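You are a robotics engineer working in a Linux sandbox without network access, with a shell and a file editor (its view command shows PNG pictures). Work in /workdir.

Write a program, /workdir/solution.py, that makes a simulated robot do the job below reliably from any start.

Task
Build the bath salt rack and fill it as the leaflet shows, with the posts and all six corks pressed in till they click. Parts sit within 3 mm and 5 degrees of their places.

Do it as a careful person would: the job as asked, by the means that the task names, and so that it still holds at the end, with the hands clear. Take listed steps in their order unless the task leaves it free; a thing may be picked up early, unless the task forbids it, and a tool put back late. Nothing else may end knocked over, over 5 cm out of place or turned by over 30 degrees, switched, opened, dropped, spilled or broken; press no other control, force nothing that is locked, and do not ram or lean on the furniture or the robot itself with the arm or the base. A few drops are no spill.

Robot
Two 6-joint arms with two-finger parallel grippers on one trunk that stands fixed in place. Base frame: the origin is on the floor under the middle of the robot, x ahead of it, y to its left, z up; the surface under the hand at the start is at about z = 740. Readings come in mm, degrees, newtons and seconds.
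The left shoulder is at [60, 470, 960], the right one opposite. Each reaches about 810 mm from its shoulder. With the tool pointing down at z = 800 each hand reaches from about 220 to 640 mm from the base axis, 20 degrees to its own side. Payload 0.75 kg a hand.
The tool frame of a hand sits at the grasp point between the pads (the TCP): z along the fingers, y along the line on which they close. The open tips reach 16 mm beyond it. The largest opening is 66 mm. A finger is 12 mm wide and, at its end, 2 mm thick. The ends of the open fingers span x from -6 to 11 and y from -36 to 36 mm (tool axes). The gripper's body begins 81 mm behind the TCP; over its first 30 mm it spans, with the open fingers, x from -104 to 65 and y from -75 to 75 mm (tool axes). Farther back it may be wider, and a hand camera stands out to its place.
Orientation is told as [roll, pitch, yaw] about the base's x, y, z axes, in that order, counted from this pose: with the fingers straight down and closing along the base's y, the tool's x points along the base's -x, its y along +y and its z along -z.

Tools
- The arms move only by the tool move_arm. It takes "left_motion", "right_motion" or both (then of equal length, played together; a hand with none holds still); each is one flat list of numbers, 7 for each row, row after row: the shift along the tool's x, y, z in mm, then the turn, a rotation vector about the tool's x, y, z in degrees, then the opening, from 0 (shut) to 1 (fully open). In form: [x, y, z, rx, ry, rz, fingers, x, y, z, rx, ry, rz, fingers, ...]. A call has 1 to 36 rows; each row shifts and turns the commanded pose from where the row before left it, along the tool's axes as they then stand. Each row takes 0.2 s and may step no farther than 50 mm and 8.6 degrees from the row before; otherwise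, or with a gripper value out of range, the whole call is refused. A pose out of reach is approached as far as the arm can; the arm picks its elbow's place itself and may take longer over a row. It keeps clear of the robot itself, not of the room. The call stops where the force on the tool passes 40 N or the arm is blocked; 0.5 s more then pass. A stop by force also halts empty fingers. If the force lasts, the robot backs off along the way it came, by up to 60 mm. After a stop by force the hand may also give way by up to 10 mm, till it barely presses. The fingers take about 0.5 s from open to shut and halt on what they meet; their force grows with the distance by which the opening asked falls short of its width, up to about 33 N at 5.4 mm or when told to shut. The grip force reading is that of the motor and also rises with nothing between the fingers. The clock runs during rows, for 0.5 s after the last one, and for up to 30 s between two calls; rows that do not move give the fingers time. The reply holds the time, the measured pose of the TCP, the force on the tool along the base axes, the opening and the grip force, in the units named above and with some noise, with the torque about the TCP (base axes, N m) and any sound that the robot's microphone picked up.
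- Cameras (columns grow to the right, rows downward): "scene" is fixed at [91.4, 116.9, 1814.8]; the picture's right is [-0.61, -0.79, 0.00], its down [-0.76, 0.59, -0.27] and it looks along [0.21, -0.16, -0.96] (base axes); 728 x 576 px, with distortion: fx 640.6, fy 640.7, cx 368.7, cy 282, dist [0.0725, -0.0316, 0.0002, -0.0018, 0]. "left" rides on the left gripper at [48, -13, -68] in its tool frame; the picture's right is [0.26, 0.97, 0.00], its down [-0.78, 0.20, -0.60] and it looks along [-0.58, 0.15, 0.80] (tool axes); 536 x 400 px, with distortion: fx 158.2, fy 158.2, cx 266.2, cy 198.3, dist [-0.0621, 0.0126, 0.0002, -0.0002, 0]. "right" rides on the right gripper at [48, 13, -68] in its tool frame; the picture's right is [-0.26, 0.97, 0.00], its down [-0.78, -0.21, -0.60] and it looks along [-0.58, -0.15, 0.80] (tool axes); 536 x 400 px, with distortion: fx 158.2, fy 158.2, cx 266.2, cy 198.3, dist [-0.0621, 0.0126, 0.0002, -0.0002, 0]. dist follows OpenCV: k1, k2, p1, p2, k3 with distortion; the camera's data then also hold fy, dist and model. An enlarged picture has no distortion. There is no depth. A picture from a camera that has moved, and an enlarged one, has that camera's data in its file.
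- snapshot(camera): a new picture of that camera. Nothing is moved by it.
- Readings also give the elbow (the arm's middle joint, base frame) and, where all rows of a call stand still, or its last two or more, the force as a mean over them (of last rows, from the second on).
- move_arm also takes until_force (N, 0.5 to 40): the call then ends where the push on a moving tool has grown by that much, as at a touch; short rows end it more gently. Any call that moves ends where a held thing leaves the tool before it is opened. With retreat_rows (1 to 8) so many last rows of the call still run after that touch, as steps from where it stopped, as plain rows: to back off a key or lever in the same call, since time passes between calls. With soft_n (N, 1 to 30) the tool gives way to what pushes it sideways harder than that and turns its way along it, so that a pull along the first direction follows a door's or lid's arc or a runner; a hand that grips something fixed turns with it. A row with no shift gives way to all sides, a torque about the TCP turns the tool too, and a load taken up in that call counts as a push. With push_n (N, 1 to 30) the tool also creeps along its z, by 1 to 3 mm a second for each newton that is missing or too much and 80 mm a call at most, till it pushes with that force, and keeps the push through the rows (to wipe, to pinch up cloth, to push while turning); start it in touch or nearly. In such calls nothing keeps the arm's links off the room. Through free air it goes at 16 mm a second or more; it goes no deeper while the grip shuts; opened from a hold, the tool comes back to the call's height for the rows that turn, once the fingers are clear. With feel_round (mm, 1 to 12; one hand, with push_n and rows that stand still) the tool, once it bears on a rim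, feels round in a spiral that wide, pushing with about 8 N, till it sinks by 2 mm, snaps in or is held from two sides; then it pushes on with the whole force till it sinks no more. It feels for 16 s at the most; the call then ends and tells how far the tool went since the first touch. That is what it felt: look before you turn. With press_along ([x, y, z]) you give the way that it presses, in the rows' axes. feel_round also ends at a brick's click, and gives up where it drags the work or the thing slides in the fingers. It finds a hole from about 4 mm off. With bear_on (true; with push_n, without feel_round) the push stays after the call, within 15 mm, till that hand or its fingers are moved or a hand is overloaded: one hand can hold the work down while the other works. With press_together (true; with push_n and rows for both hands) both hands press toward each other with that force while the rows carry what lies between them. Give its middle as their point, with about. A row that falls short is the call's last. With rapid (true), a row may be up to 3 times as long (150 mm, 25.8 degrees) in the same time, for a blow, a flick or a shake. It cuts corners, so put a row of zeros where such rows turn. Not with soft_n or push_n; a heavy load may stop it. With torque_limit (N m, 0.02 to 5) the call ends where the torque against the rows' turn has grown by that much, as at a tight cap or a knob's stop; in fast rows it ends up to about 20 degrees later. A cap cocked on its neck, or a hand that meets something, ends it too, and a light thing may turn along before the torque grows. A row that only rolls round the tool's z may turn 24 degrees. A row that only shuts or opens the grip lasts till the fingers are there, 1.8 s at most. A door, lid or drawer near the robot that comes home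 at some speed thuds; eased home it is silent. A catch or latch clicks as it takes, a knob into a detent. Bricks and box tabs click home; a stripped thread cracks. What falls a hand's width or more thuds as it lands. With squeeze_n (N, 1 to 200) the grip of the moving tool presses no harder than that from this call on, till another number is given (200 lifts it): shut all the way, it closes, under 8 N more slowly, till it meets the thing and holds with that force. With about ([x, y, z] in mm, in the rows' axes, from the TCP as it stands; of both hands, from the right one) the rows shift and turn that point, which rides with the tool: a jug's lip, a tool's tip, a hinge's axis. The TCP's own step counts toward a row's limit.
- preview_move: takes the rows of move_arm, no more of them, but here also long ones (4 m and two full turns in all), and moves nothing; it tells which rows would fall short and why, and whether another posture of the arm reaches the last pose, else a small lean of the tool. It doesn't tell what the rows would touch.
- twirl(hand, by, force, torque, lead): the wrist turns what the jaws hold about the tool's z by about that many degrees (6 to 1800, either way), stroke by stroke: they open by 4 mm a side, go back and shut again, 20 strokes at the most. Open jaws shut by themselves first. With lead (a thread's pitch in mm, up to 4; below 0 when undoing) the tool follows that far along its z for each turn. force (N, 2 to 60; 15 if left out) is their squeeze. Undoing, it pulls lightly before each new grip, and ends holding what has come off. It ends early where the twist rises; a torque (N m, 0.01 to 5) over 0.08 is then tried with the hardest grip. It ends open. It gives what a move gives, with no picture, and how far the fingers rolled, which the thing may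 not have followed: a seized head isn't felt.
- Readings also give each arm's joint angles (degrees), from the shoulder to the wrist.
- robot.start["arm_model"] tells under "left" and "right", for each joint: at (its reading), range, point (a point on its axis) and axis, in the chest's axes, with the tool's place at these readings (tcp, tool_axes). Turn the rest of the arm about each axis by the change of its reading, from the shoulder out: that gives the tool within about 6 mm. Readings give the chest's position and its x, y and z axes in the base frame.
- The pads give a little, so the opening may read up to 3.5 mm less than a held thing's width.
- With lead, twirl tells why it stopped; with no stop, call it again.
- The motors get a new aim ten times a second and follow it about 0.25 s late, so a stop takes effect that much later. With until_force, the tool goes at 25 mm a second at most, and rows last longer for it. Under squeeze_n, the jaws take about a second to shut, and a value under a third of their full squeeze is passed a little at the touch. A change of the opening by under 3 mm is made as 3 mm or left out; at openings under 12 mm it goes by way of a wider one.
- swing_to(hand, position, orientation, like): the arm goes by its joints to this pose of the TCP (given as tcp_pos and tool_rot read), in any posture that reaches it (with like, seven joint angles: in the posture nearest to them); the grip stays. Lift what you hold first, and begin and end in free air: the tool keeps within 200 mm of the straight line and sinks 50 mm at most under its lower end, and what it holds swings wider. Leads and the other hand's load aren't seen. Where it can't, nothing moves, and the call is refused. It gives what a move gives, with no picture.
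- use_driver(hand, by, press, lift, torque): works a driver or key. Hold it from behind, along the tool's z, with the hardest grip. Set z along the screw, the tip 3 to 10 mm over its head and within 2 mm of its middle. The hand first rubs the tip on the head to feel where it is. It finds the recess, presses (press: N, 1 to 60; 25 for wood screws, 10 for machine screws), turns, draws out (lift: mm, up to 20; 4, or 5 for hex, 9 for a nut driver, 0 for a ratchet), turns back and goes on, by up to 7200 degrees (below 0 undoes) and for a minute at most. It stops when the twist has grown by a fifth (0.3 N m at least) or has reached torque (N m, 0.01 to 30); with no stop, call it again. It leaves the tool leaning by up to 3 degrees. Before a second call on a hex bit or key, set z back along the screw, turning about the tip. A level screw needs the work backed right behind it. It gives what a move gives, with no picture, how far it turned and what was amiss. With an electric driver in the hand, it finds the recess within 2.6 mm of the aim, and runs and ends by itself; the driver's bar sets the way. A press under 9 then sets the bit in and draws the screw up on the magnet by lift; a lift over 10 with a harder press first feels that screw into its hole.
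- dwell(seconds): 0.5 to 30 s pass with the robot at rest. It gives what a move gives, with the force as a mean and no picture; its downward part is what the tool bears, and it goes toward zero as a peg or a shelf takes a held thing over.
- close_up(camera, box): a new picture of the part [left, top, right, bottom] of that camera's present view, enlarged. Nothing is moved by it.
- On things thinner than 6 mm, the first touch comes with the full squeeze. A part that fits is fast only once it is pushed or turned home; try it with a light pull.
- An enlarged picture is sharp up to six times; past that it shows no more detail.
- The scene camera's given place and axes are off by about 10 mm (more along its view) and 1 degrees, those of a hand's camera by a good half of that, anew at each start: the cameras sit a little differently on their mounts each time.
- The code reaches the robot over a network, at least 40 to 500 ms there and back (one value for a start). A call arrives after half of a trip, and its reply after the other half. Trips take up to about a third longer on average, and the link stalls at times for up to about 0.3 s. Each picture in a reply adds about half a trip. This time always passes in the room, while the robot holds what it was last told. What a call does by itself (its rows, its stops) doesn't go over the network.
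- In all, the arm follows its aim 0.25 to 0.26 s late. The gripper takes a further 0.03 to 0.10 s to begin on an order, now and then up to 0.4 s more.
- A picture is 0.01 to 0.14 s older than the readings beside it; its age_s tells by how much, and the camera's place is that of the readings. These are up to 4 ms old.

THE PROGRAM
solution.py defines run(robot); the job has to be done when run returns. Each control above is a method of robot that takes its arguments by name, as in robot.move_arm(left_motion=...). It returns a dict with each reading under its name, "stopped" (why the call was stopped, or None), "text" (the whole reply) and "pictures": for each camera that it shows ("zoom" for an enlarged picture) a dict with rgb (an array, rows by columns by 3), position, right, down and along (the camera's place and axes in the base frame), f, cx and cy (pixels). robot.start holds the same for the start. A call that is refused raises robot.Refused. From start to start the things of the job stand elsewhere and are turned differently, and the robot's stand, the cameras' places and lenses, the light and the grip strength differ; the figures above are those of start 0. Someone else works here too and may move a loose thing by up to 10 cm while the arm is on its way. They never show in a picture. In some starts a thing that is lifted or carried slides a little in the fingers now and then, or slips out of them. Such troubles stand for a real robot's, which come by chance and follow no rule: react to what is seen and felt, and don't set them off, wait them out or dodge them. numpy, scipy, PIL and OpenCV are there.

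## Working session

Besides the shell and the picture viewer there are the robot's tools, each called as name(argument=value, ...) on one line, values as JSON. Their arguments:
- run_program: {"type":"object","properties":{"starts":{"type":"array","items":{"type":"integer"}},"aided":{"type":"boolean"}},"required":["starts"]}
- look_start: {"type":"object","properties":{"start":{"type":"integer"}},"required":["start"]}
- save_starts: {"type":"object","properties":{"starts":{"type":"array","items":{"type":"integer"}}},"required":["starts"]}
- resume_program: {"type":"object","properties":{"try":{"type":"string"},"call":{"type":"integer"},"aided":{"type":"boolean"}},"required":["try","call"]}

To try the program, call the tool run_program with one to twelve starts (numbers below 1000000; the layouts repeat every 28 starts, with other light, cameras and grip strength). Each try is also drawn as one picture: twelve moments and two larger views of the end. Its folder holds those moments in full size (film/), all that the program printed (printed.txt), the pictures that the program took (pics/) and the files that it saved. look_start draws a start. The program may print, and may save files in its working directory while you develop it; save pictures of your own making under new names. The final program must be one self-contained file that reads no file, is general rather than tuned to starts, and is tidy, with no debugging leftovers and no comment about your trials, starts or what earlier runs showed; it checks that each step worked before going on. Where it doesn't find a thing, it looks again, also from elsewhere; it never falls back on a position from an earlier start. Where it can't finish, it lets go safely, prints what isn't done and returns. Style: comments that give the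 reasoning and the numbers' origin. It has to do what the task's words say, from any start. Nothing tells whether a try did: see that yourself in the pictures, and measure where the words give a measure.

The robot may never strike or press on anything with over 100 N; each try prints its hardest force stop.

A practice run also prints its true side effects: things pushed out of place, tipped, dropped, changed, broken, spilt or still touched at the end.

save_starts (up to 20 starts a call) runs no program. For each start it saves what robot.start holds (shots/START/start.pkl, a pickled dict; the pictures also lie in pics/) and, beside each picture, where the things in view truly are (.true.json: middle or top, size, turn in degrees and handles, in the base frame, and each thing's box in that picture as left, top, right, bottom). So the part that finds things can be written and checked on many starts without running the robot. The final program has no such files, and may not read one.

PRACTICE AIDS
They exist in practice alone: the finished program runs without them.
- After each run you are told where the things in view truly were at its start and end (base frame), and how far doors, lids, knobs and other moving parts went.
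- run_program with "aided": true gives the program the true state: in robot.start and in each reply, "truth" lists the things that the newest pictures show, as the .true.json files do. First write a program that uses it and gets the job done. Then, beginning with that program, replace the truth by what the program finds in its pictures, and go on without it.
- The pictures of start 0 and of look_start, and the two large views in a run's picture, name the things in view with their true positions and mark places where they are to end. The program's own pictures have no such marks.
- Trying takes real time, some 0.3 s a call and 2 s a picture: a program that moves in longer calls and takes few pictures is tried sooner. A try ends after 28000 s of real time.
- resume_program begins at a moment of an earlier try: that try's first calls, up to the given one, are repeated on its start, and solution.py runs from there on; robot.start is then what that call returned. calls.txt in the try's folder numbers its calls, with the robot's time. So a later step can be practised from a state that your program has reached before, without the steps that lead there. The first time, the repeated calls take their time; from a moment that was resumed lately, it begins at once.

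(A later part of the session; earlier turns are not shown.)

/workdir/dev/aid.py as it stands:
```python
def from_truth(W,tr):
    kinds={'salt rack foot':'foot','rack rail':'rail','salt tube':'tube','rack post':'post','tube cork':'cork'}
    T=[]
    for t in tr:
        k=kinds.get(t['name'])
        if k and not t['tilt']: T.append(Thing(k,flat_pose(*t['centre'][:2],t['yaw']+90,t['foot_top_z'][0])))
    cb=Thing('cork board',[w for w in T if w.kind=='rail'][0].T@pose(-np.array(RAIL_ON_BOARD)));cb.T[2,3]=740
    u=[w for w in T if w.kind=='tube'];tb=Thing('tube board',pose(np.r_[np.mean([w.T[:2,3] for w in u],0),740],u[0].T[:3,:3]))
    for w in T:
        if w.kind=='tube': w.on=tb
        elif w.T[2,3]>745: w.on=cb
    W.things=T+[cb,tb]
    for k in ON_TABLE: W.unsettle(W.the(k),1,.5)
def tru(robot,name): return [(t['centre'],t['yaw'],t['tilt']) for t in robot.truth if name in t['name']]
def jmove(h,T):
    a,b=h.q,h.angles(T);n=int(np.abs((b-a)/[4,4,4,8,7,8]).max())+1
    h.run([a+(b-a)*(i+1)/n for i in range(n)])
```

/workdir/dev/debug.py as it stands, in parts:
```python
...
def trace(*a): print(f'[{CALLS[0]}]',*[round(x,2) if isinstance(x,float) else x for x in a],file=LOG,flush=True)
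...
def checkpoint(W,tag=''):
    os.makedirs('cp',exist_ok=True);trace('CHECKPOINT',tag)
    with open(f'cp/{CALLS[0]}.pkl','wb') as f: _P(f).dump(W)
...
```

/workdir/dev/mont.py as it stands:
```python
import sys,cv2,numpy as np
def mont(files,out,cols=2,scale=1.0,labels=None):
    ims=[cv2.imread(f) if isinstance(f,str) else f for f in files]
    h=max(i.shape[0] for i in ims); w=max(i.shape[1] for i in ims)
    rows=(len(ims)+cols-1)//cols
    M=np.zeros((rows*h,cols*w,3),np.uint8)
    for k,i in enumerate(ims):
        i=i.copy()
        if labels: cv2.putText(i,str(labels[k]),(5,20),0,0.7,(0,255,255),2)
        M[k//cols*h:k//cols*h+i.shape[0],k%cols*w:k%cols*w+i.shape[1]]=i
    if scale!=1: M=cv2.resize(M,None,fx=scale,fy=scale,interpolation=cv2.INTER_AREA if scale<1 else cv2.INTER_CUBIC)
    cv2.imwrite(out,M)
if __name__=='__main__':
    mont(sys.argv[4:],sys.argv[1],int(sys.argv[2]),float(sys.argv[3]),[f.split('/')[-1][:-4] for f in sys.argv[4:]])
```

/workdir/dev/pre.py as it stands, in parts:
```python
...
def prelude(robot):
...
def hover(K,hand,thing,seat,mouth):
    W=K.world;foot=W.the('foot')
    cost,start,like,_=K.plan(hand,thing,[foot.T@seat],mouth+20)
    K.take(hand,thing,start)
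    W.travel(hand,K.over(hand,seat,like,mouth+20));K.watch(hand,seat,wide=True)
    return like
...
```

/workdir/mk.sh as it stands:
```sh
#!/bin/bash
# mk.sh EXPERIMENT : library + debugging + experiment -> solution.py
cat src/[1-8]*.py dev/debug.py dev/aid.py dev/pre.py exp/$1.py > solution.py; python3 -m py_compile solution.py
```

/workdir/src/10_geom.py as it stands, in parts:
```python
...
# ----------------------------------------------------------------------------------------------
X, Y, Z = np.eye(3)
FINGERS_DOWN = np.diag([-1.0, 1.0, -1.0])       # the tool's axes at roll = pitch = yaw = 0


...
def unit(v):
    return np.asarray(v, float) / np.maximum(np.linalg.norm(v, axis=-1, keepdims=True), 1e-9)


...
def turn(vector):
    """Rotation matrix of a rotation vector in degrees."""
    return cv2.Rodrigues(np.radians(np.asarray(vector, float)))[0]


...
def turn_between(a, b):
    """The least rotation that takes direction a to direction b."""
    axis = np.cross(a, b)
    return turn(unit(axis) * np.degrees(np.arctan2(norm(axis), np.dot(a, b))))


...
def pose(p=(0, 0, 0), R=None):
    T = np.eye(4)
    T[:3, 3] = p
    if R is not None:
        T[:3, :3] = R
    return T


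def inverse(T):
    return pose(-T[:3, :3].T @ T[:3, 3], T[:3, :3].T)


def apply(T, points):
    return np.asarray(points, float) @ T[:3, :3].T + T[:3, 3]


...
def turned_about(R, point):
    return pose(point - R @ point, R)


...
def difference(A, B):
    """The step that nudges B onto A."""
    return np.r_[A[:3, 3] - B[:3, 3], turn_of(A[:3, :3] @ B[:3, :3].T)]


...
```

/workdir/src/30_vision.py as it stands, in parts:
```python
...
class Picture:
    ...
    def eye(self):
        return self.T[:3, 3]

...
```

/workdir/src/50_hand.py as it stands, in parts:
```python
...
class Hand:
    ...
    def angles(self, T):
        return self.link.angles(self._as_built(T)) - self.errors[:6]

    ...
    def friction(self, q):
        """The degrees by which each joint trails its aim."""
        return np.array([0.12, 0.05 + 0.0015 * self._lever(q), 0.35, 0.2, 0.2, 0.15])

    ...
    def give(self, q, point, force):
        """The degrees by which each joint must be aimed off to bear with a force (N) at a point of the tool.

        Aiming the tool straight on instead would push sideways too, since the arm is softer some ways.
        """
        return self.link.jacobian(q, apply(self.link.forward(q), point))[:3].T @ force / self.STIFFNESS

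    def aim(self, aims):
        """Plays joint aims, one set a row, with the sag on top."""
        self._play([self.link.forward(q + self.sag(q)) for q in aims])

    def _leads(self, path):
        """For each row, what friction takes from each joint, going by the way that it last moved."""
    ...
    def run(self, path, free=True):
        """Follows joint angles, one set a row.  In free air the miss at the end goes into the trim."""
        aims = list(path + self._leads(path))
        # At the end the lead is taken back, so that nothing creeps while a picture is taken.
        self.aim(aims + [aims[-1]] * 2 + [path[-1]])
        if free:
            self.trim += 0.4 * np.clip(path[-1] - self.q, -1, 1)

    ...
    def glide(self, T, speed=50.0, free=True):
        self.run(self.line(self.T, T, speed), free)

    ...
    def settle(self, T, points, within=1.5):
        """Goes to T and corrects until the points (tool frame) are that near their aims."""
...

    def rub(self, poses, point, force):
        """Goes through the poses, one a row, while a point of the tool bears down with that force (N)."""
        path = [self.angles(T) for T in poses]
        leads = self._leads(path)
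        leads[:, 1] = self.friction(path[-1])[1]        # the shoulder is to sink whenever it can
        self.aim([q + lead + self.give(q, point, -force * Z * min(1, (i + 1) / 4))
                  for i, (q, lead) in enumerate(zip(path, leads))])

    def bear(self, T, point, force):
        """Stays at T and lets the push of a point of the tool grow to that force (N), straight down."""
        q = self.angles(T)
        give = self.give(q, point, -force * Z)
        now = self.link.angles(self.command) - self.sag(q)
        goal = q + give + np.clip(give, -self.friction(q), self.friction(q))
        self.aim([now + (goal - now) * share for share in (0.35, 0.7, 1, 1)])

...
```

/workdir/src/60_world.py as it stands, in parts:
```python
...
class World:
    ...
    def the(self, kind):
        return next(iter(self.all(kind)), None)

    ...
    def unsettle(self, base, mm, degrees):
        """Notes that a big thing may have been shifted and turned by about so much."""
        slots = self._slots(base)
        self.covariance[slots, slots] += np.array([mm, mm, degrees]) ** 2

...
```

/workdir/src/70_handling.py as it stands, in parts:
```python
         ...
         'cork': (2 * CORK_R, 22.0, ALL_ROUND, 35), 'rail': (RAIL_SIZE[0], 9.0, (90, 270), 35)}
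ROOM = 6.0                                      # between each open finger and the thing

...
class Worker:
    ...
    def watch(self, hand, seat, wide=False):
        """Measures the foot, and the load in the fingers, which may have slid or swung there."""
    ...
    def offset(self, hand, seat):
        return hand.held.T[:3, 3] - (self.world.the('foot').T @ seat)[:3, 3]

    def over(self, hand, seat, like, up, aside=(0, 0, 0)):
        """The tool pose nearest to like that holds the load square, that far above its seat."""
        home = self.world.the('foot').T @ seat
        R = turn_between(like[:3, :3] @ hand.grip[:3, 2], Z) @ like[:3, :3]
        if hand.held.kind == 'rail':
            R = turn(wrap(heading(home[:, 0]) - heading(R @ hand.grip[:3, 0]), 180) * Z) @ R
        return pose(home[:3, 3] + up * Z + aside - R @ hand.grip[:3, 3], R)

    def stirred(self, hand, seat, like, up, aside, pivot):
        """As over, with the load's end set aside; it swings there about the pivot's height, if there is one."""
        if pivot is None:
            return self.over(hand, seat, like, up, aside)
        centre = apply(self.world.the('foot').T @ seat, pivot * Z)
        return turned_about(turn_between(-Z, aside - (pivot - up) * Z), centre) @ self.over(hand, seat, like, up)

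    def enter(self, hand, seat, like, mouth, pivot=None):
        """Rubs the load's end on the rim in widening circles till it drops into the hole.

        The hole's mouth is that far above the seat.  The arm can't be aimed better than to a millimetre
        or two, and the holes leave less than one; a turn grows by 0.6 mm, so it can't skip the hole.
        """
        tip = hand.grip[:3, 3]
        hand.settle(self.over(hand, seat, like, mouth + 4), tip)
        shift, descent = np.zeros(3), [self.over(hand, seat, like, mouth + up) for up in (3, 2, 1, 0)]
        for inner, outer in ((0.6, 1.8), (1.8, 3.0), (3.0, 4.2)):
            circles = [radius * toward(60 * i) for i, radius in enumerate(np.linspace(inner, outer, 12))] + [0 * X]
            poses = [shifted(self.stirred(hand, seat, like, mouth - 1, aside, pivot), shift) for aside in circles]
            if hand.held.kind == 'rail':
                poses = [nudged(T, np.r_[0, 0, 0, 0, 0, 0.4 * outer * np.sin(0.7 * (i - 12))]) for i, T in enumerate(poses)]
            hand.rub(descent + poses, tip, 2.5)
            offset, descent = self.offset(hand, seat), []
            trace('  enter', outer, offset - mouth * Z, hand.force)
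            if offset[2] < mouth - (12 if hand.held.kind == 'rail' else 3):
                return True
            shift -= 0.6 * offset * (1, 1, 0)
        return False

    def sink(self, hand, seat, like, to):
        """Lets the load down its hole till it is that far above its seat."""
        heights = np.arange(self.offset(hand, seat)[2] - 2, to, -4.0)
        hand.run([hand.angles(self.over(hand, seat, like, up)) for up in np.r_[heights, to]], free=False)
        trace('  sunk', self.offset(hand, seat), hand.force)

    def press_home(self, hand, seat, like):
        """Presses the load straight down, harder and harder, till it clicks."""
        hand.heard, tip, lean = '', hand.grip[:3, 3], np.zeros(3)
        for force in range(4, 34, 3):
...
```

```bash
cd /workdir && sed -n '/^\[129\]/,$p' runs/020_start24/log.txt | grep -v "^ \|settle" | cut -c1-210; tail -22 runs/020_start25/log.txt | grep  "locate\|plan\|travel" | cut -c1-210;  python3 dev/mont.py /tmp/m.png 3 0.66 $(ls runs/020_start24/v/* | tail -7 | head -4) $(ls runs/020_start24/v/* | tail -1) $(ls runs/020_start25/v/* | tail -3)  $(ls runs/020_start11/v/* | tail -1)
```

```text
[129] TUBE [([431.0, -146.0, 808.0], 139.0, 0)] [([431.0, -56.0, 750.0], -90.0, 0)]
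[129] plan tube left 1.03 40.0 30.14 -75.53 [ -52.7   39.5   78.9   44.7   64.5 -103.3] [-53.1  52.6  52.7 -23.3  39.2  36.9]
[129]  travel left [472.6 136.1 915.9] 0.0 (0, 40) 14 [-52.7  34.4  75.7  42.3  70.5 -97. ] None
[131]   locate left tube board 0.8 1093 [-0.3 -0.2  0.2  0.1  0.1  0. ] [1.4 1.4 1.2 0.3 0.3 0.3]
[131]   refine tube 0.94 122 [ 0.   0.  -0.1  0.4 -0.6  0. ] [0.3 0.2 0.2 0.2 0.3 1. ]
[134]   locate left tube board 0.75 668 [-0.1 -0.1  0.1 -0.1  0.  -0. ] [0.7 0.7 0.6 0.2 0.2 0.1]
[134]   refine tube 0.81 120 [-0.3 -0.2 -0.1  0.2 -0.3 -0. ] [0.3 0.2 0.2 0.2 0.3 1. ]
[134]   off by [ 0.4 -1.2 -0.4]
[135]   width 23.1
[136]  travel left [ 429.1 -106.   953.6] 0.0 (80, 80) 22 [-53.2  49.   41.2 -17.7  53.8  29.2] 16.4
[139]   locate left foot 0.78 382 [ 0.4 -0.3 -0.2 -0.3  0.   0.3] [2.6 2.5 1.2 0.3 0.3 0.9]
[139]   refine tube 0.66 254 [-0.1 -0.2  0.  -0.7  0.2 -0. ] [0.3 0.5 0.3 0.3 0.2 0.5]
[139]   at [ 2.5  0.3 92.7] [-0.1 -0.  57.3] grip [  0.4   0.4 101.1]
[142]   locate left foot 0.89 188 [ 0.7 -0.  -0.2 -0.1 -0.1  0. ] [0.5 0.5 0.5 0.2 0.1 0.1]
[142]   refine tube 0.73 127 [ 0.   0.1 -0.  -0.1  0.  -0. ] [0.3 0.6 0.3 0.3 0.2 0.5]
[142]   at [ 7.3  0.8 84.8] [-0.1  0.  57.3] grip [  0.5   0.4 101.2]
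[142] CHECKPOINT over tube
[144]   enter 1.8 [-0.5 -1.6 -0.7] [ 6.5 -8.2 10.2]
[145]   enter 3.0 [-0.7 -0.2 -0.6] [ 6.8 -9.4  9.8]
[146]   enter 4.2 [ 0.3 -0.7 -1.1] [ 6.7 -9.4 10.1]
[149]   locate left foot 0.51 413 [ 5.4 -0.5 -0.2  0.  -0.1  1.6] [2.2 2.1 0.5 0.2 0.1 1. ]
[149]   refine tube 0.67 250 [-0.   0.1  0.1 -0.9 -0.4 -0. ] [0.3 0.6 0.3 0.3 0.2 0.5]
[149]   at [422.3   5.  223.4] [-0.7  1.3 57.3] grip [  0.6   0.4 101. ]
[157]   locate left foot 0 0 None None
[157] Traceback (most recent call last):
<run_path>.Trouble: the foot is not where it was

[125]  travel left [ 430.1 -127.4  953.4] 0.0 (130, 0) 18 [-54.8  52.2  37.8 -18.5  49.   29.9] 2.86
[128]   locate left foot 0.88 146 [-3.2 -1.8  1.5 -0.3  0.  -0.7] [4.  3.2 1.7 0.4 0.3 0.9]
[131]   locate left foot 0.36 61 None None
```

View /tmp/m.png

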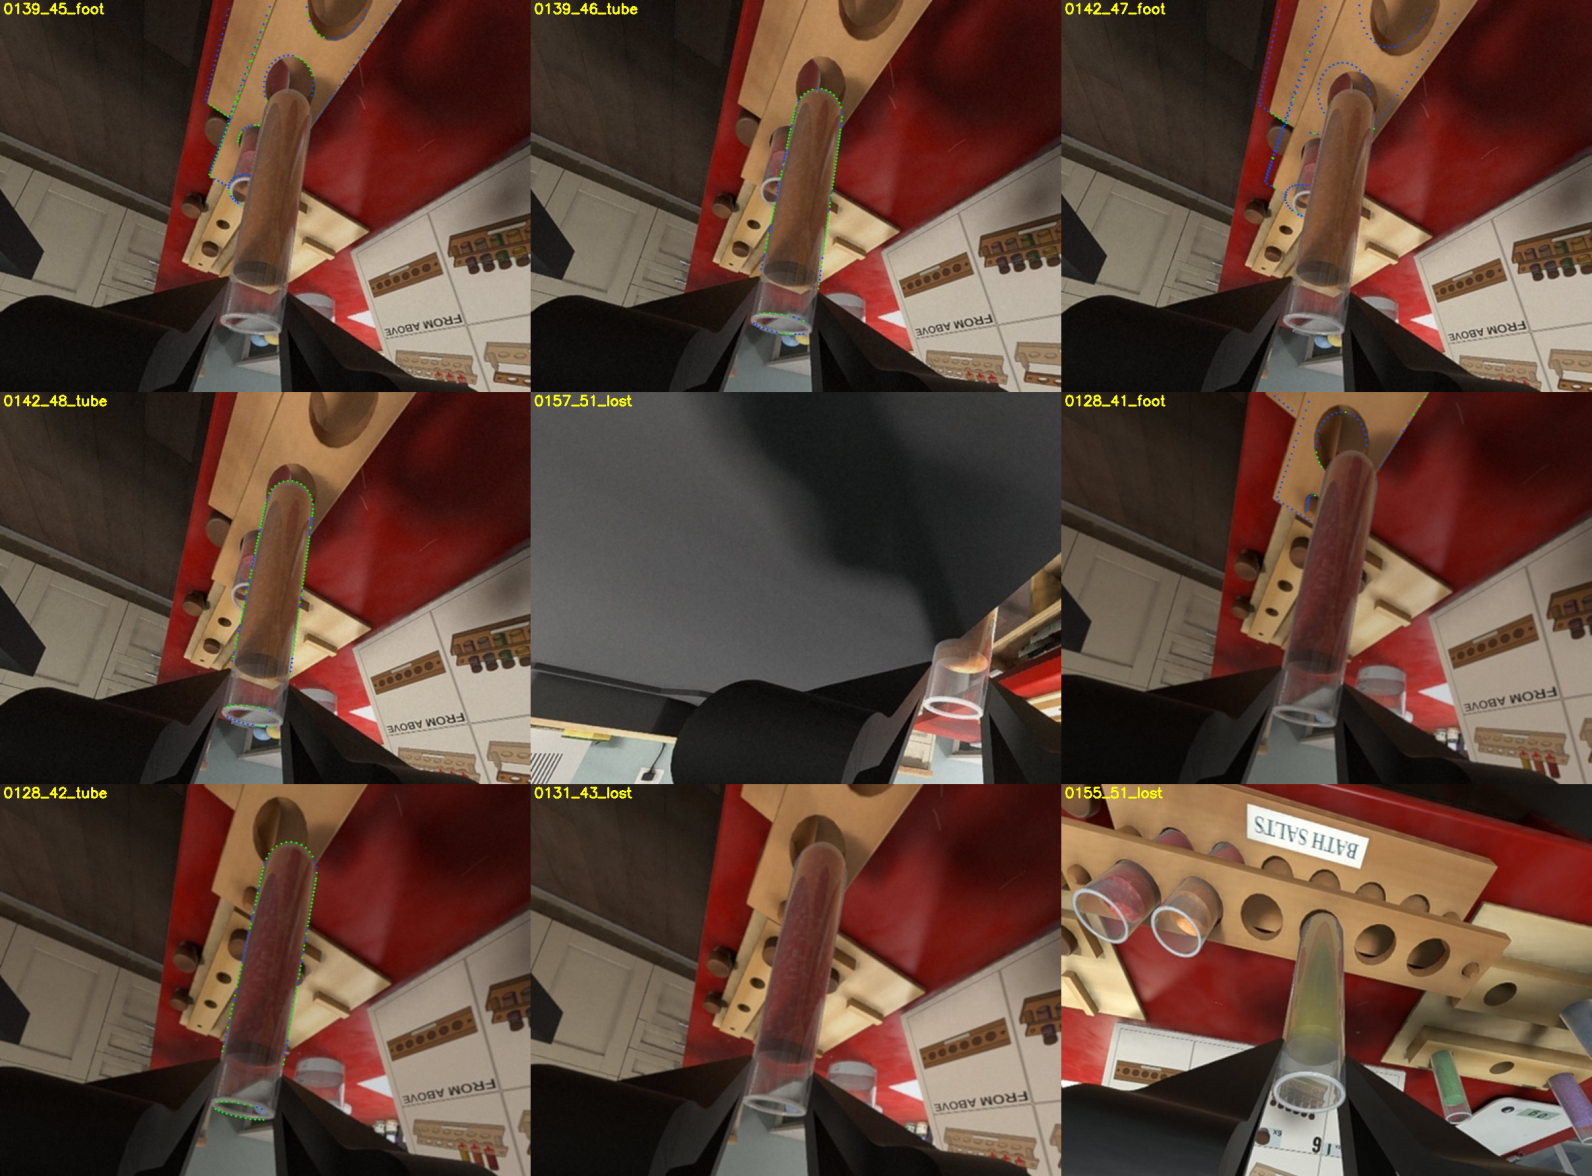

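```bash
cd /workdir && python3 - <<'E'
s=open('src/10_geom.py').read()
s=s.replace('''def inverse(T):
    return pose(-T[:3, :3].T @ T[:3, 3], T[:3, :3].T)


''','')
s=s.replace("X, Y, Z = np.eye(3)\n","X, Y, Z = np.eye(3)\ninverse = np.linalg.inv\n")
open('src/10_geom.py','w').write(s)
E
cat > exp/e17.py <<'E'
def rub2(h,poses,tip,force,const):
    path=[h.angles(T) for T in poses];leads=h._leads(path)
    if const: leads[:,1]=h.friction(path[-1])[1]*const
    h.aim([q+l+h.give(q,tip,-f*Z) for q,l,f in zip(path,leads,force*np.ones(len(path)))])
def body(robot):
    K,post,seat=prelude(robot);W=K.world;h=W.right
    like=hover(K,h,post,seat,11);checkpoint((K,like,seat),'hover');foot0=W.the('foot').T
    out=unit((like[:3,3]-h.link.shoulder)*(1,1,0));side=np.cross(Z,out);m=11
    for i in range(16):
        v='ABCD'[i%4];tilt={'A':0,'B':-8,'C':6,'D':-8}[v]
        def at(up,aside=0*X):
            T=K.over(h,seat,like,up,aside);return turned_about(turn(tilt*side),apply(T,h.grip[:3,3]))@T
        h.settle(at(m+8),h.grip[:3,3],3.0)
        K.watch(h,seat);tip=h.grip[:3,3]
        h.settle(at(m+4),tip,1.5);o0=K.offset(h,seat);res=[];bias=-np.sign(tilt)*out*0.8;shift=bias+0
        for k in range(3):
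            if v=='D':
                poses=[];F=[]
                for a in ((0,0),(1.5,0),(-1,0)):
                    poses+=[at(m+u,shift+a[0]*out) for u in (2,0,-1.5,-2,-2)];F+=[0,0,2,3,3]
                rub2(h,poses,tip,np.array(F),0)
            else:
                poses=[at(m+u,shift) for u in (3,1.5,0)]*(k==0)+[at(m-1,shift+2.2*np.sin(np.pi*j/2)*out+(0,3,-3)[k]*np.sin(np.pi*j/12)*side) for j in range(13)]
                rub2(h,poses,tip,np.minimum(1,(np.arange(len(poses))+3*(k>0))/4)*2.0,0.5)
            o=K.offset(h,seat);res.append(f'({o@out:.1f} {o@side:.1f} {o[2]-m:.1f} F{h.force[2]:.0f})')
            if o[2]<m-2.5: break
            shift+=0.6*(bias-o*(1,1,0))
        trace('TRY',v,'IN' if o[2]<m-2.5 else 'out',*res)
        if 'snap' in h.heard: break
        W.unsettle(W.the('foot'),2,1)
        h.glide(at(m+12,o*(1,1,0)),30,free=False)
        K.watch(h,seat)
    trace('TRY moved',difference(W.the('foot').T,foot0))
E
./mk.sh e17
```

```text
(no output)
```

run_program(starts=[24,11,25,6], aided=true)

```text
start 24: the program ran to its end; ended at 352 s after 175 calls; force stops 0; side effects: salt post0 is still touched; picture: runs/021_start24/film.png
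truly, at the start (base frame, mm): salt rack foot middle [540.0, -60.0, 750.0], turned -90.0 degrees; rack rail middle [587.0, -355.0, 764.0], turned -90.0 degrees; salt tube middle [565.0, 218.0, 802.0], turned -90.0 degrees; salt tube middle [475.0, 138.0, 802.0], turned -90.0 degrees; salt tube middle [475.0, 298.0, 802.0], turned -90.0 degrees; salt tube middle [565.0, 138.0, 802.0], turned -90.0 degrees; salt tube middle [475.0, 218.0, 802.0], turned -90.0 degrees; salt tube middle [565.0, 298.0, 802.0], turned -90.0 degrees; rack post middle [450.0, -445.0, 792.0], turned -90.0 degrees; rack post middle [510.0, -445.0, 792.0], turned -90.0 degrees; tube cork middle [480.0, -253.0, 762.0], turned -120.0 degrees; tube cork middle [406.0, -315.0, 752.0], turned 88.0 degrees; tube cork middle [450.0, -375.0, 762.0], turned -90.0 degrees; tube cork middle [409.0, -197.0, 752.0], turned 146.0 degrees; tube cork middle [510.0, -315.0, 762.0], turned -90.0 degrees; tube cork middle [510.0, -375.0, 762.0], turned -90.0 degrees
truly, at the end (base frame, mm): salt rack foot middle [419.0, -79.0, 757.0], turned -82.0 degrees; rack rail middle [587.0, -355.0, 764.0], turned -90.0 degrees; salt tube middle [565.0, 218.0, 802.0], turned -90.0 degrees; salt tube middle [475.0, 138.0, 802.0], turned -90.0 degrees; salt tube middle [475.0, 298.0, 802.0], turned -90.0 degrees; salt tube middle [565.0, 138.0, 802.0], turned -90.0 degrees; salt tube middle [475.0, 218.0, 802.0], turned -90.0 degrees; salt tube middle [565.0, 298.0, 802.0], turned -90.0 degrees; rack post middle [401.0, 36.0, 808.0], turned 29.0 degrees; rack post middle [510.0, -445.0, 792.0], turned -90.0 degrees; tube cork middle [480.0, -253.0, 762.0], turned -120.0 degrees; tube cork middle [406.0, -315.0,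 752.0], turned 88.0 degrees; tube cork middle [450.0, -375.0, 762.0], turned -90.0 degrees; tube cork middle [411.0, -225.0, 752.0], turned 143.0 degrees; tube cork middle [510.0, -315.0, 762.0], turned -90.0 degrees; tube cork middle [510.0, -375.0, 762.0], turned -90.0 degrees
ended Trouble('the foot is not where it was')

start 11: the program ran to its end; ended at 349 s after 158 calls; force stops 0; side effects: salt post0 is still touched; picture: runs/021_start11/film.png
truly, at the start (base frame, mm): salt rack foot middle [537.0, -9.0, 750.0], turned -81.0 degrees; rack rail middle [587.0, -305.0, 764.0], turned -90.0 degrees; salt tube middle [565.0, 285.0, 802.0], turned -90.0 degrees; salt tube middle [475.0, 205.0, 802.0], turned -90.0 degrees; salt tube middle [475.0, 365.0, 802.0], turned -90.0 degrees; salt tube middle [565.0, 205.0, 802.0], turned -90.0 degrees; salt tube middle [475.0, 285.0, 802.0], turned -90.0 degrees; salt tube middle [565.0, 365.0, 802.0], turned -90.0 degrees; rack post middle [450.0, -395.0, 792.0], turned -90.0 degrees; rack post middle [510.0, -395.0, 792.0], turned -90.0 degrees; tube cork middle [444.0, -137.0, 752.0], turned 104.0 degrees; tube cork middle [404.0, -265.0, 752.0], turned -81.0 degrees; tube cork middle [450.0, -325.0, 762.0], turned -90.0 degrees; tube cork middle [510.0, -205.0, 762.0], turned -90.0 degrees; tube cork middle [510.0, -265.0, 762.0], turned -90.0 degrees; tube cork middle [510.0, -325.0, 762.0], turned -90.0 degrees
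truly, at the end (base frame, mm): salt rack foot middle [418.0, -19.0, 750.0], turned -82.0 degrees; rack rail middle [587.0, -305.0, 764.0], turned -90.0 degrees; salt tube middle [565.0, 285.0, 802.0], turned -90.0 degrees; salt tube middle [475.0, 205.0, 802.0], turned -90.0 degrees; salt tube middle [475.0, 365.0, 802.0], turned -90.0 degrees; salt tube middle [565.0, 205.0, 802.0], turned -90.0 degrees; salt tube middle [475.0, 285.0, 802.0], turned -90.0 degrees; salt tube middle [565.0, 365.0, 802.0], turned -90.0 degrees; rack post middle [401.0, 94.0, 812.0], turned 60.0 degrees; rack post middle [510.0, -395.0, 792.0], turned -90.0 degrees; tube cork middle [411.0, -165.0, 752.0], turned 172.0 degrees; tube cork middle [404.0, -265.0, 752.0], turned -81.0 degrees; tube cork middle [450.0, -325.0, 762.0], turned -90.0 degrees; tube cork middle [510.0, -205.0, 762.0], turned -90.0 degrees; tube cork middle [510.0, -265.0, 762.0], turned -90.0 degrees; tube cork middle [510.0, -325.0, 762.0], turned -90.0 degrees

start 25: the program ran to its end; ended at 419 s after 178 calls; force stops 0; side effects: salt post0 is still touched; picture: runs/021_start25/film.png
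truly, at the start (base frame, mm): salt rack foot middle [544.0, -52.0, 750.0], turned -100.0 degrees; rack rail middle [587.0, -355.0, 764.0], turned -90.0 degrees; salt tube middle [553.0, 237.0, 802.0], turned -87.0 degrees; salt tube middle [467.0, 153.0, 802.0], turned -87.0 degrees; salt tube middle [460.0, 313.0, 802.0], turned -87.0 degrees; salt tube middle [557.0, 157.0, 802.0], turned -87.0 degrees; salt tube middle [463.0, 233.0, 802.0], turned -87.0 degrees; salt tube middle [550.0, 317.0, 802.0], turned -87.0 degrees; rack post middle [450.0, -445.0, 792.0], turned -90.0 degrees; rack post middle [510.0, -445.0, 792.0], turned -90.0 degrees; tube cork middle [450.0, -255.0, 762.0], turned -90.0 degrees; tube cork middle [410.0, -406.0, 752.0], turned 135.0 degrees; tube cork middle [510.0, -254.0, 762.0], turned -11.0 degrees; tube cork middle [423.0, -199.0, 752.0], turned -34.0 degrees; tube cork middle [404.0, -320.0, 752.0], turned -110.0 degrees; tube cork middle [510.0, -375.0, 762.0], turned -90.0 degrees
truly, at the end (base frame, mm): salt rack foot middle [417.0, -69.0, 750.0], turned -83.0 degrees; rack rail middle [587.0, -355.0, 764.0], turned -90.0 degrees; salt tube middle [553.0, 237.0, 802.0], turned -87.0 degrees; salt tube middle [467.0, 153.0, 802.0], turned -87.0 degrees; salt tube middle [460.0, 313.0, 802.0], turned -87.0 degrees; salt tube middle [557.0, 157.0, 802.0], turned -87.0 degrees; salt tube middle [463.0, 233.0, 802.0], turned -87.0 degrees; salt tube middle [550.0, 317.0, 802.0], turned -87.0 degrees; rack post middle [399.0, 44.0, 811.0], turned -90.0 degrees; rack post middle [510.0, -445.0, 792.0], turned -90.0 degrees; tube cork middle [450.0, -255.0, 762.0], turned -90.0 degrees; tube cork middle [410.0, -406.0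, 752.0], turned 135.0 degrees; tube cork middle [510.0, -254.0, 762.0], turned -11.0 degrees; tube cork middle [424.0, -213.0, 752.0], turned -38.0 degrees; tube cork middle [404.0, -320.0, 752.0], turned -110.0 degrees; tube cork middle [510.0, -375.0, 762.0], turned -90.0 degrees

start 6: the program ran to its end; ended at 107 s after 56 calls; force stops 0; side effects: salt post0 is still touched; picture: runs/021_start6/film.png
truly, at the start (base frame, mm): salt rack foot middle [370.0, -94.0, 750.0], turned -115.0 degrees; rack rail middle [435.0, -413.0, 764.0], turned -90.0 degrees; salt tube middle [404.0, 193.0, 802.0], turned -90.0 degrees; salt tube middle [314.0, 113.0, 802.0], turned -90.0 degrees; salt tube middle [314.0, 273.0, 802.0], turned -90.0 degrees; salt tube middle [314.0, 193.0, 802.0], turned -90.0 degrees; salt tube middle [404.0, 273.0, 802.0], turned -90.0 degrees; rack post middle [298.0, -504.0, 792.0], turned -90.0 degrees; rack post middle [358.0, -504.0, 792.0], turned -90.0 degrees; tube cork middle [297.0, -314.0, 762.0], turned -90.0 degrees; tube cork middle [297.0, -374.0, 762.0], turned -90.0 degrees; tube cork middle [254.0, -469.0, 752.0], turned 58.0 degrees; tube cork middle [357.0, -314.0, 762.0], turned -90.0 degrees; tube cork middle [357.0, -374.0, 762.0], turned -90.0 degrees; tube cork middle [358.0, -434.0, 762.0], turned -90.0 degrees; cork and rail board middle [368.0, -414.0, 751.0], turned -90.0 degrees
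truly, at the end (base frame, mm): salt rack foot middle [284.0, -96.0, 756.0], turned -86.0 degrees; rack rail middle [435.0, -413.0, 764.0], turned -90.0 degrees; salt tube middle [404.0, 193.0, 802.0], turned -90.0 degrees; salt tube middle [314.0, 113.0, 802.0], turned -90.0 degrees; salt tube middle [314.0, 273.0, 802.0], turned -90.0 degrees; salt tube middle [404.0, 113.0, 802.0], turned -90.0 degrees; salt tube middle [314.0, 193.0, 802.0], turned -90.0 degrees; salt tube middle [404.0, 273.0, 802.0], turned -90.0 degrees; rack post middle [277.0, 27.0, 803.0], turned 0.0 degrees; rack post middle [358.0, -504.0, 792.0], turned -89.0 degrees; tube cork middle [297.0, -314.0, 762.0], turned -90.0 degrees; tube cork middle [297.0, -374.0, 762.0], turned -90.0 degrees; tube cork middle [254.0, -469.0, 752.0], turned 58.0 degrees; tube cork middle [357.0, -314.0, 762.0], turned -90.0 degrees; tube cork middle [357.0, -374.0, 762.0], turned -90.0 degrees; tube cork middle [358.0, -434.0, 762.0], turned -90.0 degrees
ended Trouble('the foot is not where it was')
```

```bash
cd /workdir && for s in 24 11 25 6; do echo == $s; grep  "TRY\|\.Trouble\|snap\|Error" runs/021_start$s/log.txt | sed 's/^\[[0-9]*\] TRY//' | sort -s -k1,1 | cut -c1-130; done
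```

```text
== 24
 A out (-2.1 0.2 0.0 F2) (-0.6 2.0 -0.5 F1) (-0.5 -1.3 -0.1 F1)
 A IN (-2.5 0.1 -4.3 F0)
 A out (1.6 0.4 0.7 F3) (0.4 1.4 0.7 F3) (0.2 -0.9 0.7 F4)
 A IN (-0.0 -1.1 -0.9 F3) (-2.1 1.3 -4.6 F2)
 B out (0.2 0.4 0.2 F2) (2.1 -0.0 0.5 F3) (-1.3 -0.9 0.0 F3)
 B IN (-0.9 0.3 -3.8 F4)
 B IN (-1.0 -0.3 -2.7 F3)
 B out (0.9 -0.9 -0.9 F2) (1.1 1.5 0.1 F4) (-1.3 -1.5 -2.4 F2)
 C out (-1.6 -0.7 -0.3 F2) (-1.7 1.0 -0.6 F1) (-1.5 -2.4 -0.9 F1)
 C out (-1.7 -0.6 0.2 F2) (-0.8 0.3 -0.1 F2) (-1.5 -1.0 -0.1 F4)
 C IN (-1.6 -0.1 -0.1 F3) (-1.6 0.8 0.1 F3) (-1.7 -0.4 -3.6 F2)
 C out (-2.8 0.0 -0.1 F3) (0.1 -0.1 -0.3 F3) (-2.1 -1.2 -0.3 F3)
 D IN (-4.3 1.1 -9.0 F1)
 D IN (-2.0 0.4 -7.2 F3)
 D IN (-2.4 -1.2 -6.3 F4)
 D IN (-3.8 1.0 -7.4 F3)
<run_path>.Trouble: the foot is not where it was
== 11
 A IN (-4.4 0.9 -7.9 F0)
 A out (0.2 0.4 -0.3 F5) (-0.1 0.5 -0.3 F4) (0.2 -1.9 -0.1 F3)
 A out (0.9 -0.3 -0.4 F4) (1.0 -0.3 0.1 F1) (-0.1 -2.0 -0.4 F5)
 A IN (-0.7 0.2 -3.9 F2)
 B IN (-3.0 -0.9 -5.8 F2)
 B IN (-1.9 0.4 -4.0 F4)
 B IN (-1.8 -2.1 -6.7 F3)
 B IN (-1.7 -0.1 -4.6 F3)
 C out (-2.4 0.2 -0.3 F3) (-1.6 -0.5 -0.9 F2) (-1.4 -1.8 -2.0 F3)
 C IN (-3.8 0.0 -5.5 F2)
 C IN (-4.3 0.4 -5.6 F2)
 C IN (-4.7 0.8 -4.5 F2)
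 D out (1.0 0.4 2.0 F9) (0.6 -0.7 2.0 F9) (0.2 -0.4 1.8 F9)
 D IN (-1.3 1.4 -7.8 F3)
 D IN (-1.2 0.3 -6.1 F4)
 D IN (-2.2 0.8 -5.6 F3)
 moved [-15.2 -27.6   0.   -0.    0.    7.6]
== 25
 A out (-2.6 0.7 -0.7 F3) (-1.4 0.3 -0.8 F2) (-1.2 -2.1 -1.0 F1)
 A out (-1.5 0.7 -0.4 F3) (1.8 2.5 -0.3 F3) (-1.6 -1.7 -0.3 F3)
 A IN (-3.3 -1.1 -5.2 F2)
 A IN (-3.3 -0.7 -5.0 F1)
 B out (-2.0 -0.5 -1.8 F2) (1.8 2.0 -0.3 F2) (0.7 -2.8 -0.3 F3)
 B IN (-1.2 -1.2 -3.2 F4)
 B IN (-1.9 0.5 -5.0 F3)
 B out (-1.0 -0.9 -1.8 F1) (1.1 1.9 0.1 F2) (0.6 -2.5 -0.3 F3)
 C out (-3.0 -0.5 -0.6 F1) (-1.8 1.0 0.2 F1) (-1.3 -1.3 -0.9 F2)
 C out (-2.4 -0.6 -0.6 F1) (-0.3 1.3 -0.2 F3) (-1.7 -1.3 -0.8 F2)
 C IN (-5.2 0.3 -5.1 F1)
 C IN (-5.3 -0.3 -4.8 F1)
 D IN (-1.3 0.4 -7.3 F4)
 D IN (-4.4 1.2 -8.2 F4)
 D IN (-3.4 0.9 -6.0 F3)
 D IN (-2.3 0.7 -5.8 F4)
 moved [-13.9 -28.5   0.    0.    0.    7.3]
== 6
 A IN (-2.8 0.8 -3.7 F0)
 B IN (-2.2 -0.2 -3.3 F1)
 C IN (-4.4 3.6 -6.4 F-1)
<run_path>.Trouble: the foot is not where it was
```

```bash
cd /workdir
python3 - <<'E'
s=open('src/50_hand.py').read()
i=s.index("    def rub(self");j=s.index("    def bear(self")
s=s[:i]+'''    def peck(self, poses, point):
        """Goes through five poses, and at the last three a point of the tool bears down with 3 N."""
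        path = [self.angles(T) for T in poses]
        self.aim([q + lead + self.give(q, point, -force * Z)
                  for q, lead, force in zip(path, self._leads(path), (0, 0, 2, 3, 3))])

'''+s[j:]
open('src/50_hand.py','w').write(s)
s=open('src/70_handling.py').read()
i=s.index("    def stirred(self");j=s.index("    def sink(")
s=s[:i]+'''    def enter(self, hand, seat, like, mouth, pivot=None):
        """Pecks with the load's end round the hole, whose mouth is that far above the seat, till it drops in.

        The arm can't be aimed better than to a millimetre or two, and the holes leave less than one.
        Rubbing would not search sideways, as the waist is too soft to overcome the friction.  A flat
        end is leaned by 8 degrees, so that its low edge dips in and leads the rest.  A tube that is
        already through the rail swings about it, at the pivot's height.
        """
        kind, tip, home = hand.held.kind, hand.grip[:3, 3], self.world.the('foot').T @ seat
        out = unit((home[:3, 3] - hand.link.shoulder) * (1, 1, 0))
        side, lean = np.cross(Z, out), 8 * (kind in ('post', 'cork'))

        def at(up, aside, twist=0.0):
            T = self.over(hand, seat, like, mouth + up, aside if pivot is None else 0 * X)
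            if pivot is None:
                return turned_about(turn(twist * Z - lean * side), apply(T, tip)) @ T
            return turned_about(turn_between(-Z, aside - (pivot - mouth) * Z), apply(home, pivot * Z)) @ T

        drift = 0.1 * lean * out
        hand.settle(at(4, drift), tip)
        for i, (a, b) in enumerate(PECKS):
            aside, twist = a * out + b * side, (kind == 'rail') * 0.6 * (0, 0, 1, -1)[i % 4]
            hand.peck([at(up, aside + drift, twist) for up in (2, 0, -1.5, -2, -2)], tip)
            offset = self.offset(hand, seat)
            trace('  enter', i, offset @ out, offset @ side, offset[2] - mouth, hand.force[2])
            if offset[2] < mouth - 2.5:
                return True
            drift += 0.4 * np.clip(aside + 0.1 * lean * out - offset, -3, 3) * (1, 1, 0)
        return False

'''+s[j:]
s=s.replace("ROOM = 6.0 ","""PECKS = [(0, 0), (1.5, 0), (-1.2, 0), (0.5, 1.3), (0.5, -1.3), (2.8, 0), (-2.5, 0), (0, 0), (1.5, 2.5), (1.5, -2.5)]
ROOM = 6.0 """)
s=s.replace("        heights = np.arange(self.offset(hand, seat)[2] - 2, to, -4.0)\n        hand.run([hand.angles(self.over(hand, seat, like, up)) for up in np.r_[heights, to]], free=False)",
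"        hand.glide(self.over(hand, seat, like, to), 20, free=False)")
open('src/70_handling.py','w').write(s)
E
./mk.sh e16
```

```text
(no output)
```

run_program(starts=[24,11,25], aided=true)

```text
start 24: the program ran to its end; ended at 354 s after 179 calls; force stops 0; side effects: none; picture: runs/022_start24/film.png
truly, at the start (base frame, mm): salt rack foot middle [540.0, -60.0, 750.0], turned -90.0 degrees; rack rail middle [587.0, -355.0, 764.0], turned -90.0 degrees; salt tube middle [565.0, 218.0, 802.0], turned -90.0 degrees; salt tube middle [475.0, 138.0, 802.0], turned -90.0 degrees; salt tube middle [475.0, 298.0, 802.0], turned -90.0 degrees; salt tube middle [565.0, 138.0, 802.0], turned -90.0 degrees; salt tube middle [475.0, 218.0, 802.0], turned -90.0 degrees; salt tube middle [565.0, 298.0, 802.0], turned -90.0 degrees; rack post middle [450.0, -445.0, 792.0], turned -90.0 degrees; rack post middle [510.0, -445.0, 792.0], turned -90.0 degrees; tube cork middle [480.0, -253.0, 762.0], turned -120.0 degrees; tube cork middle [406.0, -315.0, 752.0], turned 88.0 degrees; tube cork middle [450.0, -375.0, 762.0], turned -90.0 degrees; tube cork middle [409.0, -197.0, 752.0], turned 146.0 degrees; tube cork middle [510.0, -315.0, 762.0], turned -90.0 degrees; tube cork middle [510.0, -375.0, 762.0], turned -90.0 degrees
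truly, at the end (base frame, mm): salt rack foot middle [429.0, -50.0, 750.0], turned -91.0 degrees; rack rail middle [429.0, -50.0, 820.0], turned -91.0 degrees; salt tube middle [427.0, -140.0, 807.0], turned 159.0 degrees; salt tube middle [429.0, -105.0, 807.0], turned 164.0 degrees; salt tube middle [430.0, -32.0, 807.0], turned -151.0 degrees; salt tube middle [565.0, 138.0, 802.0], turned -90.0 degrees; salt tube middle [475.0, 218.0, 802.0], turned -90.0 degrees; salt tube middle [565.0, 298.0, 802.0], turned -90.0 degrees; rack post middle [430.0, 70.0, 791.0], turned 14.0 degrees; rack post middle [427.0, -170.0, 791.0], turned -74.0 degrees; tube cork middle [480.0, -253.0, 762.0], turned -120.0 degrees; tube cork middle [406.0, -315.0, 752.0], turned 88.0 degrees; tube cork middle [449.0, -375.0, 762.0], turned -90.0 degrees; tube cork middle [407.0, -198.0, 752.0], turned 152.0 degrees; tube cork middle [510.0, -315.0, 762.0], turned -90.0 degrees; tube cork middle [509.0, -375.0, 762.0], turned -90.0 degrees
truly, parts that move: kitchen scale tare button slides from 0 (shut) to 2 (open) mm: -0 at the start, -0 to -0 on the way, -0 at the end
ended Trouble('the cork is not where it was')

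start 11: the program ran to its end; ended at 574 s after 283 calls; force stops 0; side effects: none; picture: runs/022_start11/film.png
truly, at the start (base frame, mm): salt rack foot middle [537.0, -9.0, 750.0], turned -81.0 degrees; rack rail middle [587.0, -305.0, 764.0], turned -90.0 degrees; salt tube middle [565.0, 285.0, 802.0], turned -90.0 degrees; salt tube middle [475.0, 205.0, 802.0], turned -90.0 degrees; salt tube middle [475.0, 365.0, 802.0], turned -90.0 degrees; salt tube middle [565.0, 205.0, 802.0], turned -90.0 degrees; salt tube middle [475.0, 285.0, 802.0], turned -90.0 degrees; salt tube middle [565.0, 365.0, 802.0], turned -90.0 degrees; rack post middle [450.0, -395.0, 792.0], turned -90.0 degrees; rack post middle [510.0, -395.0, 792.0], turned -90.0 degrees; tube cork middle [444.0, -137.0, 752.0], turned 104.0 degrees; tube cork middle [404.0, -265.0, 752.0], turned -81.0 degrees; tube cork middle [450.0, -325.0, 762.0], turned -90.0 degrees; tube cork middle [510.0, -205.0, 762.0], turned -90.0 degrees; tube cork middle [510.0, -265.0, 762.0], turned -90.0 degrees; tube cork middle [510.0, -325.0, 762.0], turned -90.0 degrees
truly, at the end (base frame, mm): salt rack foot middle [429.0, 8.0, 750.0], turned -90.0 degrees; rack rail middle [430.0, 8.0, 820.0], turned -90.0 degrees; salt tube middle [430.0, -81.0, 808.0], turned -165.0 degrees; salt tube middle [430.0, -45.0, 808.0], turned -142.0 degrees; salt tube middle [429.0, 27.0, 807.0], turned -105.0 degrees; salt tube middle [565.0, 205.0, 802.0], turned -90.0 degrees; salt tube middle [475.0, 285.0, 802.0], turned -90.0 degrees; salt tube middle [565.0, 365.0, 802.0], turned -90.0 degrees; rack post middle [429.0, 128.0, 791.0], turned 62.0 degrees; rack post middle [429.0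, -112.0, 791.0], turned -166.0 degrees; tube cork middle [416.0, -144.0, 752.0], turned 164.0 degrees; tube cork middle [404.0, -265.0, 752.0], turned -81.0 degrees; tube cork middle [429.0, 27.0, 864.0], turned -167.0 degrees; tube cork middle [430.0, -45.0, 864.0], turned -102.0 degrees; tube cork middle [430.0, -81.0, 864.0], turned -59.0 degrees; tube cork middle [506.0, -326.0, 762.0], turned -90.0 degrees

start 25: the program ran to its end; ended at 466 s after 207 calls; force stops 0; side effects: none; picture: runs/022_start25/film.png
truly, at the start (base frame, mm): salt rack foot middle [544.0, -52.0, 750.0], turned -100.0 degrees; rack rail middle [587.0, -355.0, 764.0], turned -90.0 degrees; salt tube middle [553.0, 237.0, 802.0], turned -87.0 degrees; salt tube middle [467.0, 153.0, 802.0], turned -87.0 degrees; salt tube middle [460.0, 313.0, 802.0], turned -87.0 degrees; salt tube middle [557.0, 157.0, 802.0], turned -87.0 degrees; salt tube middle [463.0, 233.0, 802.0], turned -87.0 degrees; salt tube middle [550.0, 317.0, 802.0], turned -87.0 degrees; rack post middle [450.0, -445.0, 792.0], turned -90.0 degrees; rack post middle [510.0, -445.0, 792.0], turned -90.0 degrees; tube cork middle [450.0, -255.0, 762.0], turned -90.0 degrees; tube cork middle [410.0, -406.0, 752.0], turned 135.0 degrees; tube cork middle [510.0, -254.0, 762.0], turned -11.0 degrees; tube cork middle [423.0, -199.0, 752.0], turned -34.0 degrees; tube cork middle [404.0, -320.0, 752.0], turned -110.0 degrees; tube cork middle [510.0, -375.0, 762.0], turned -90.0 degrees
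truly, at the end (base frame, mm): salt rack foot middle [431.0, -43.0, 750.0], turned -91.0 degrees; rack rail middle [431.0, -44.0, 820.0], turned -91.0 degrees; salt tube middle [431.0, -133.0, 807.0], turned -92.0 degrees; salt tube middle [431.0, -97.0, 807.0], turned -46.0 degrees; salt tube middle [433.0, -24.0, 808.0], turned -165.0 degrees; salt tube middle [557.0, 157.0, 802.0], turned -87.0 degrees; salt tube middle [463.0, 233.0, 802.0], turned -87.0 degrees; salt tube middle [550.0, 317.0, 802.0], turned -87.0 degrees; rack post middle [433.0, 77.0, 791.0], turned -105.0 degrees; rack post middle [430.0, -163.0, 791.0], turned -166.0 degrees; tube cork middle [432.0, -25.0, 864.0], turned -105.0 degrees; tube cork middle [410.0, -406.0, 752.0], turned 135.0 degrees; tube cork middle [510.0, -254.0, 762.0], turned -11.0 degrees; tube cork middle [423.0, -199.0, 752.0], turned -34.0 degrees; tube cork middle [404.0, -320.0, 752.0], turned -110.0 degrees; tube cork middle [510.0, -375.0, 762.0], turned -90.0 degrees
ended Trouble('the cork is not where it was')
```

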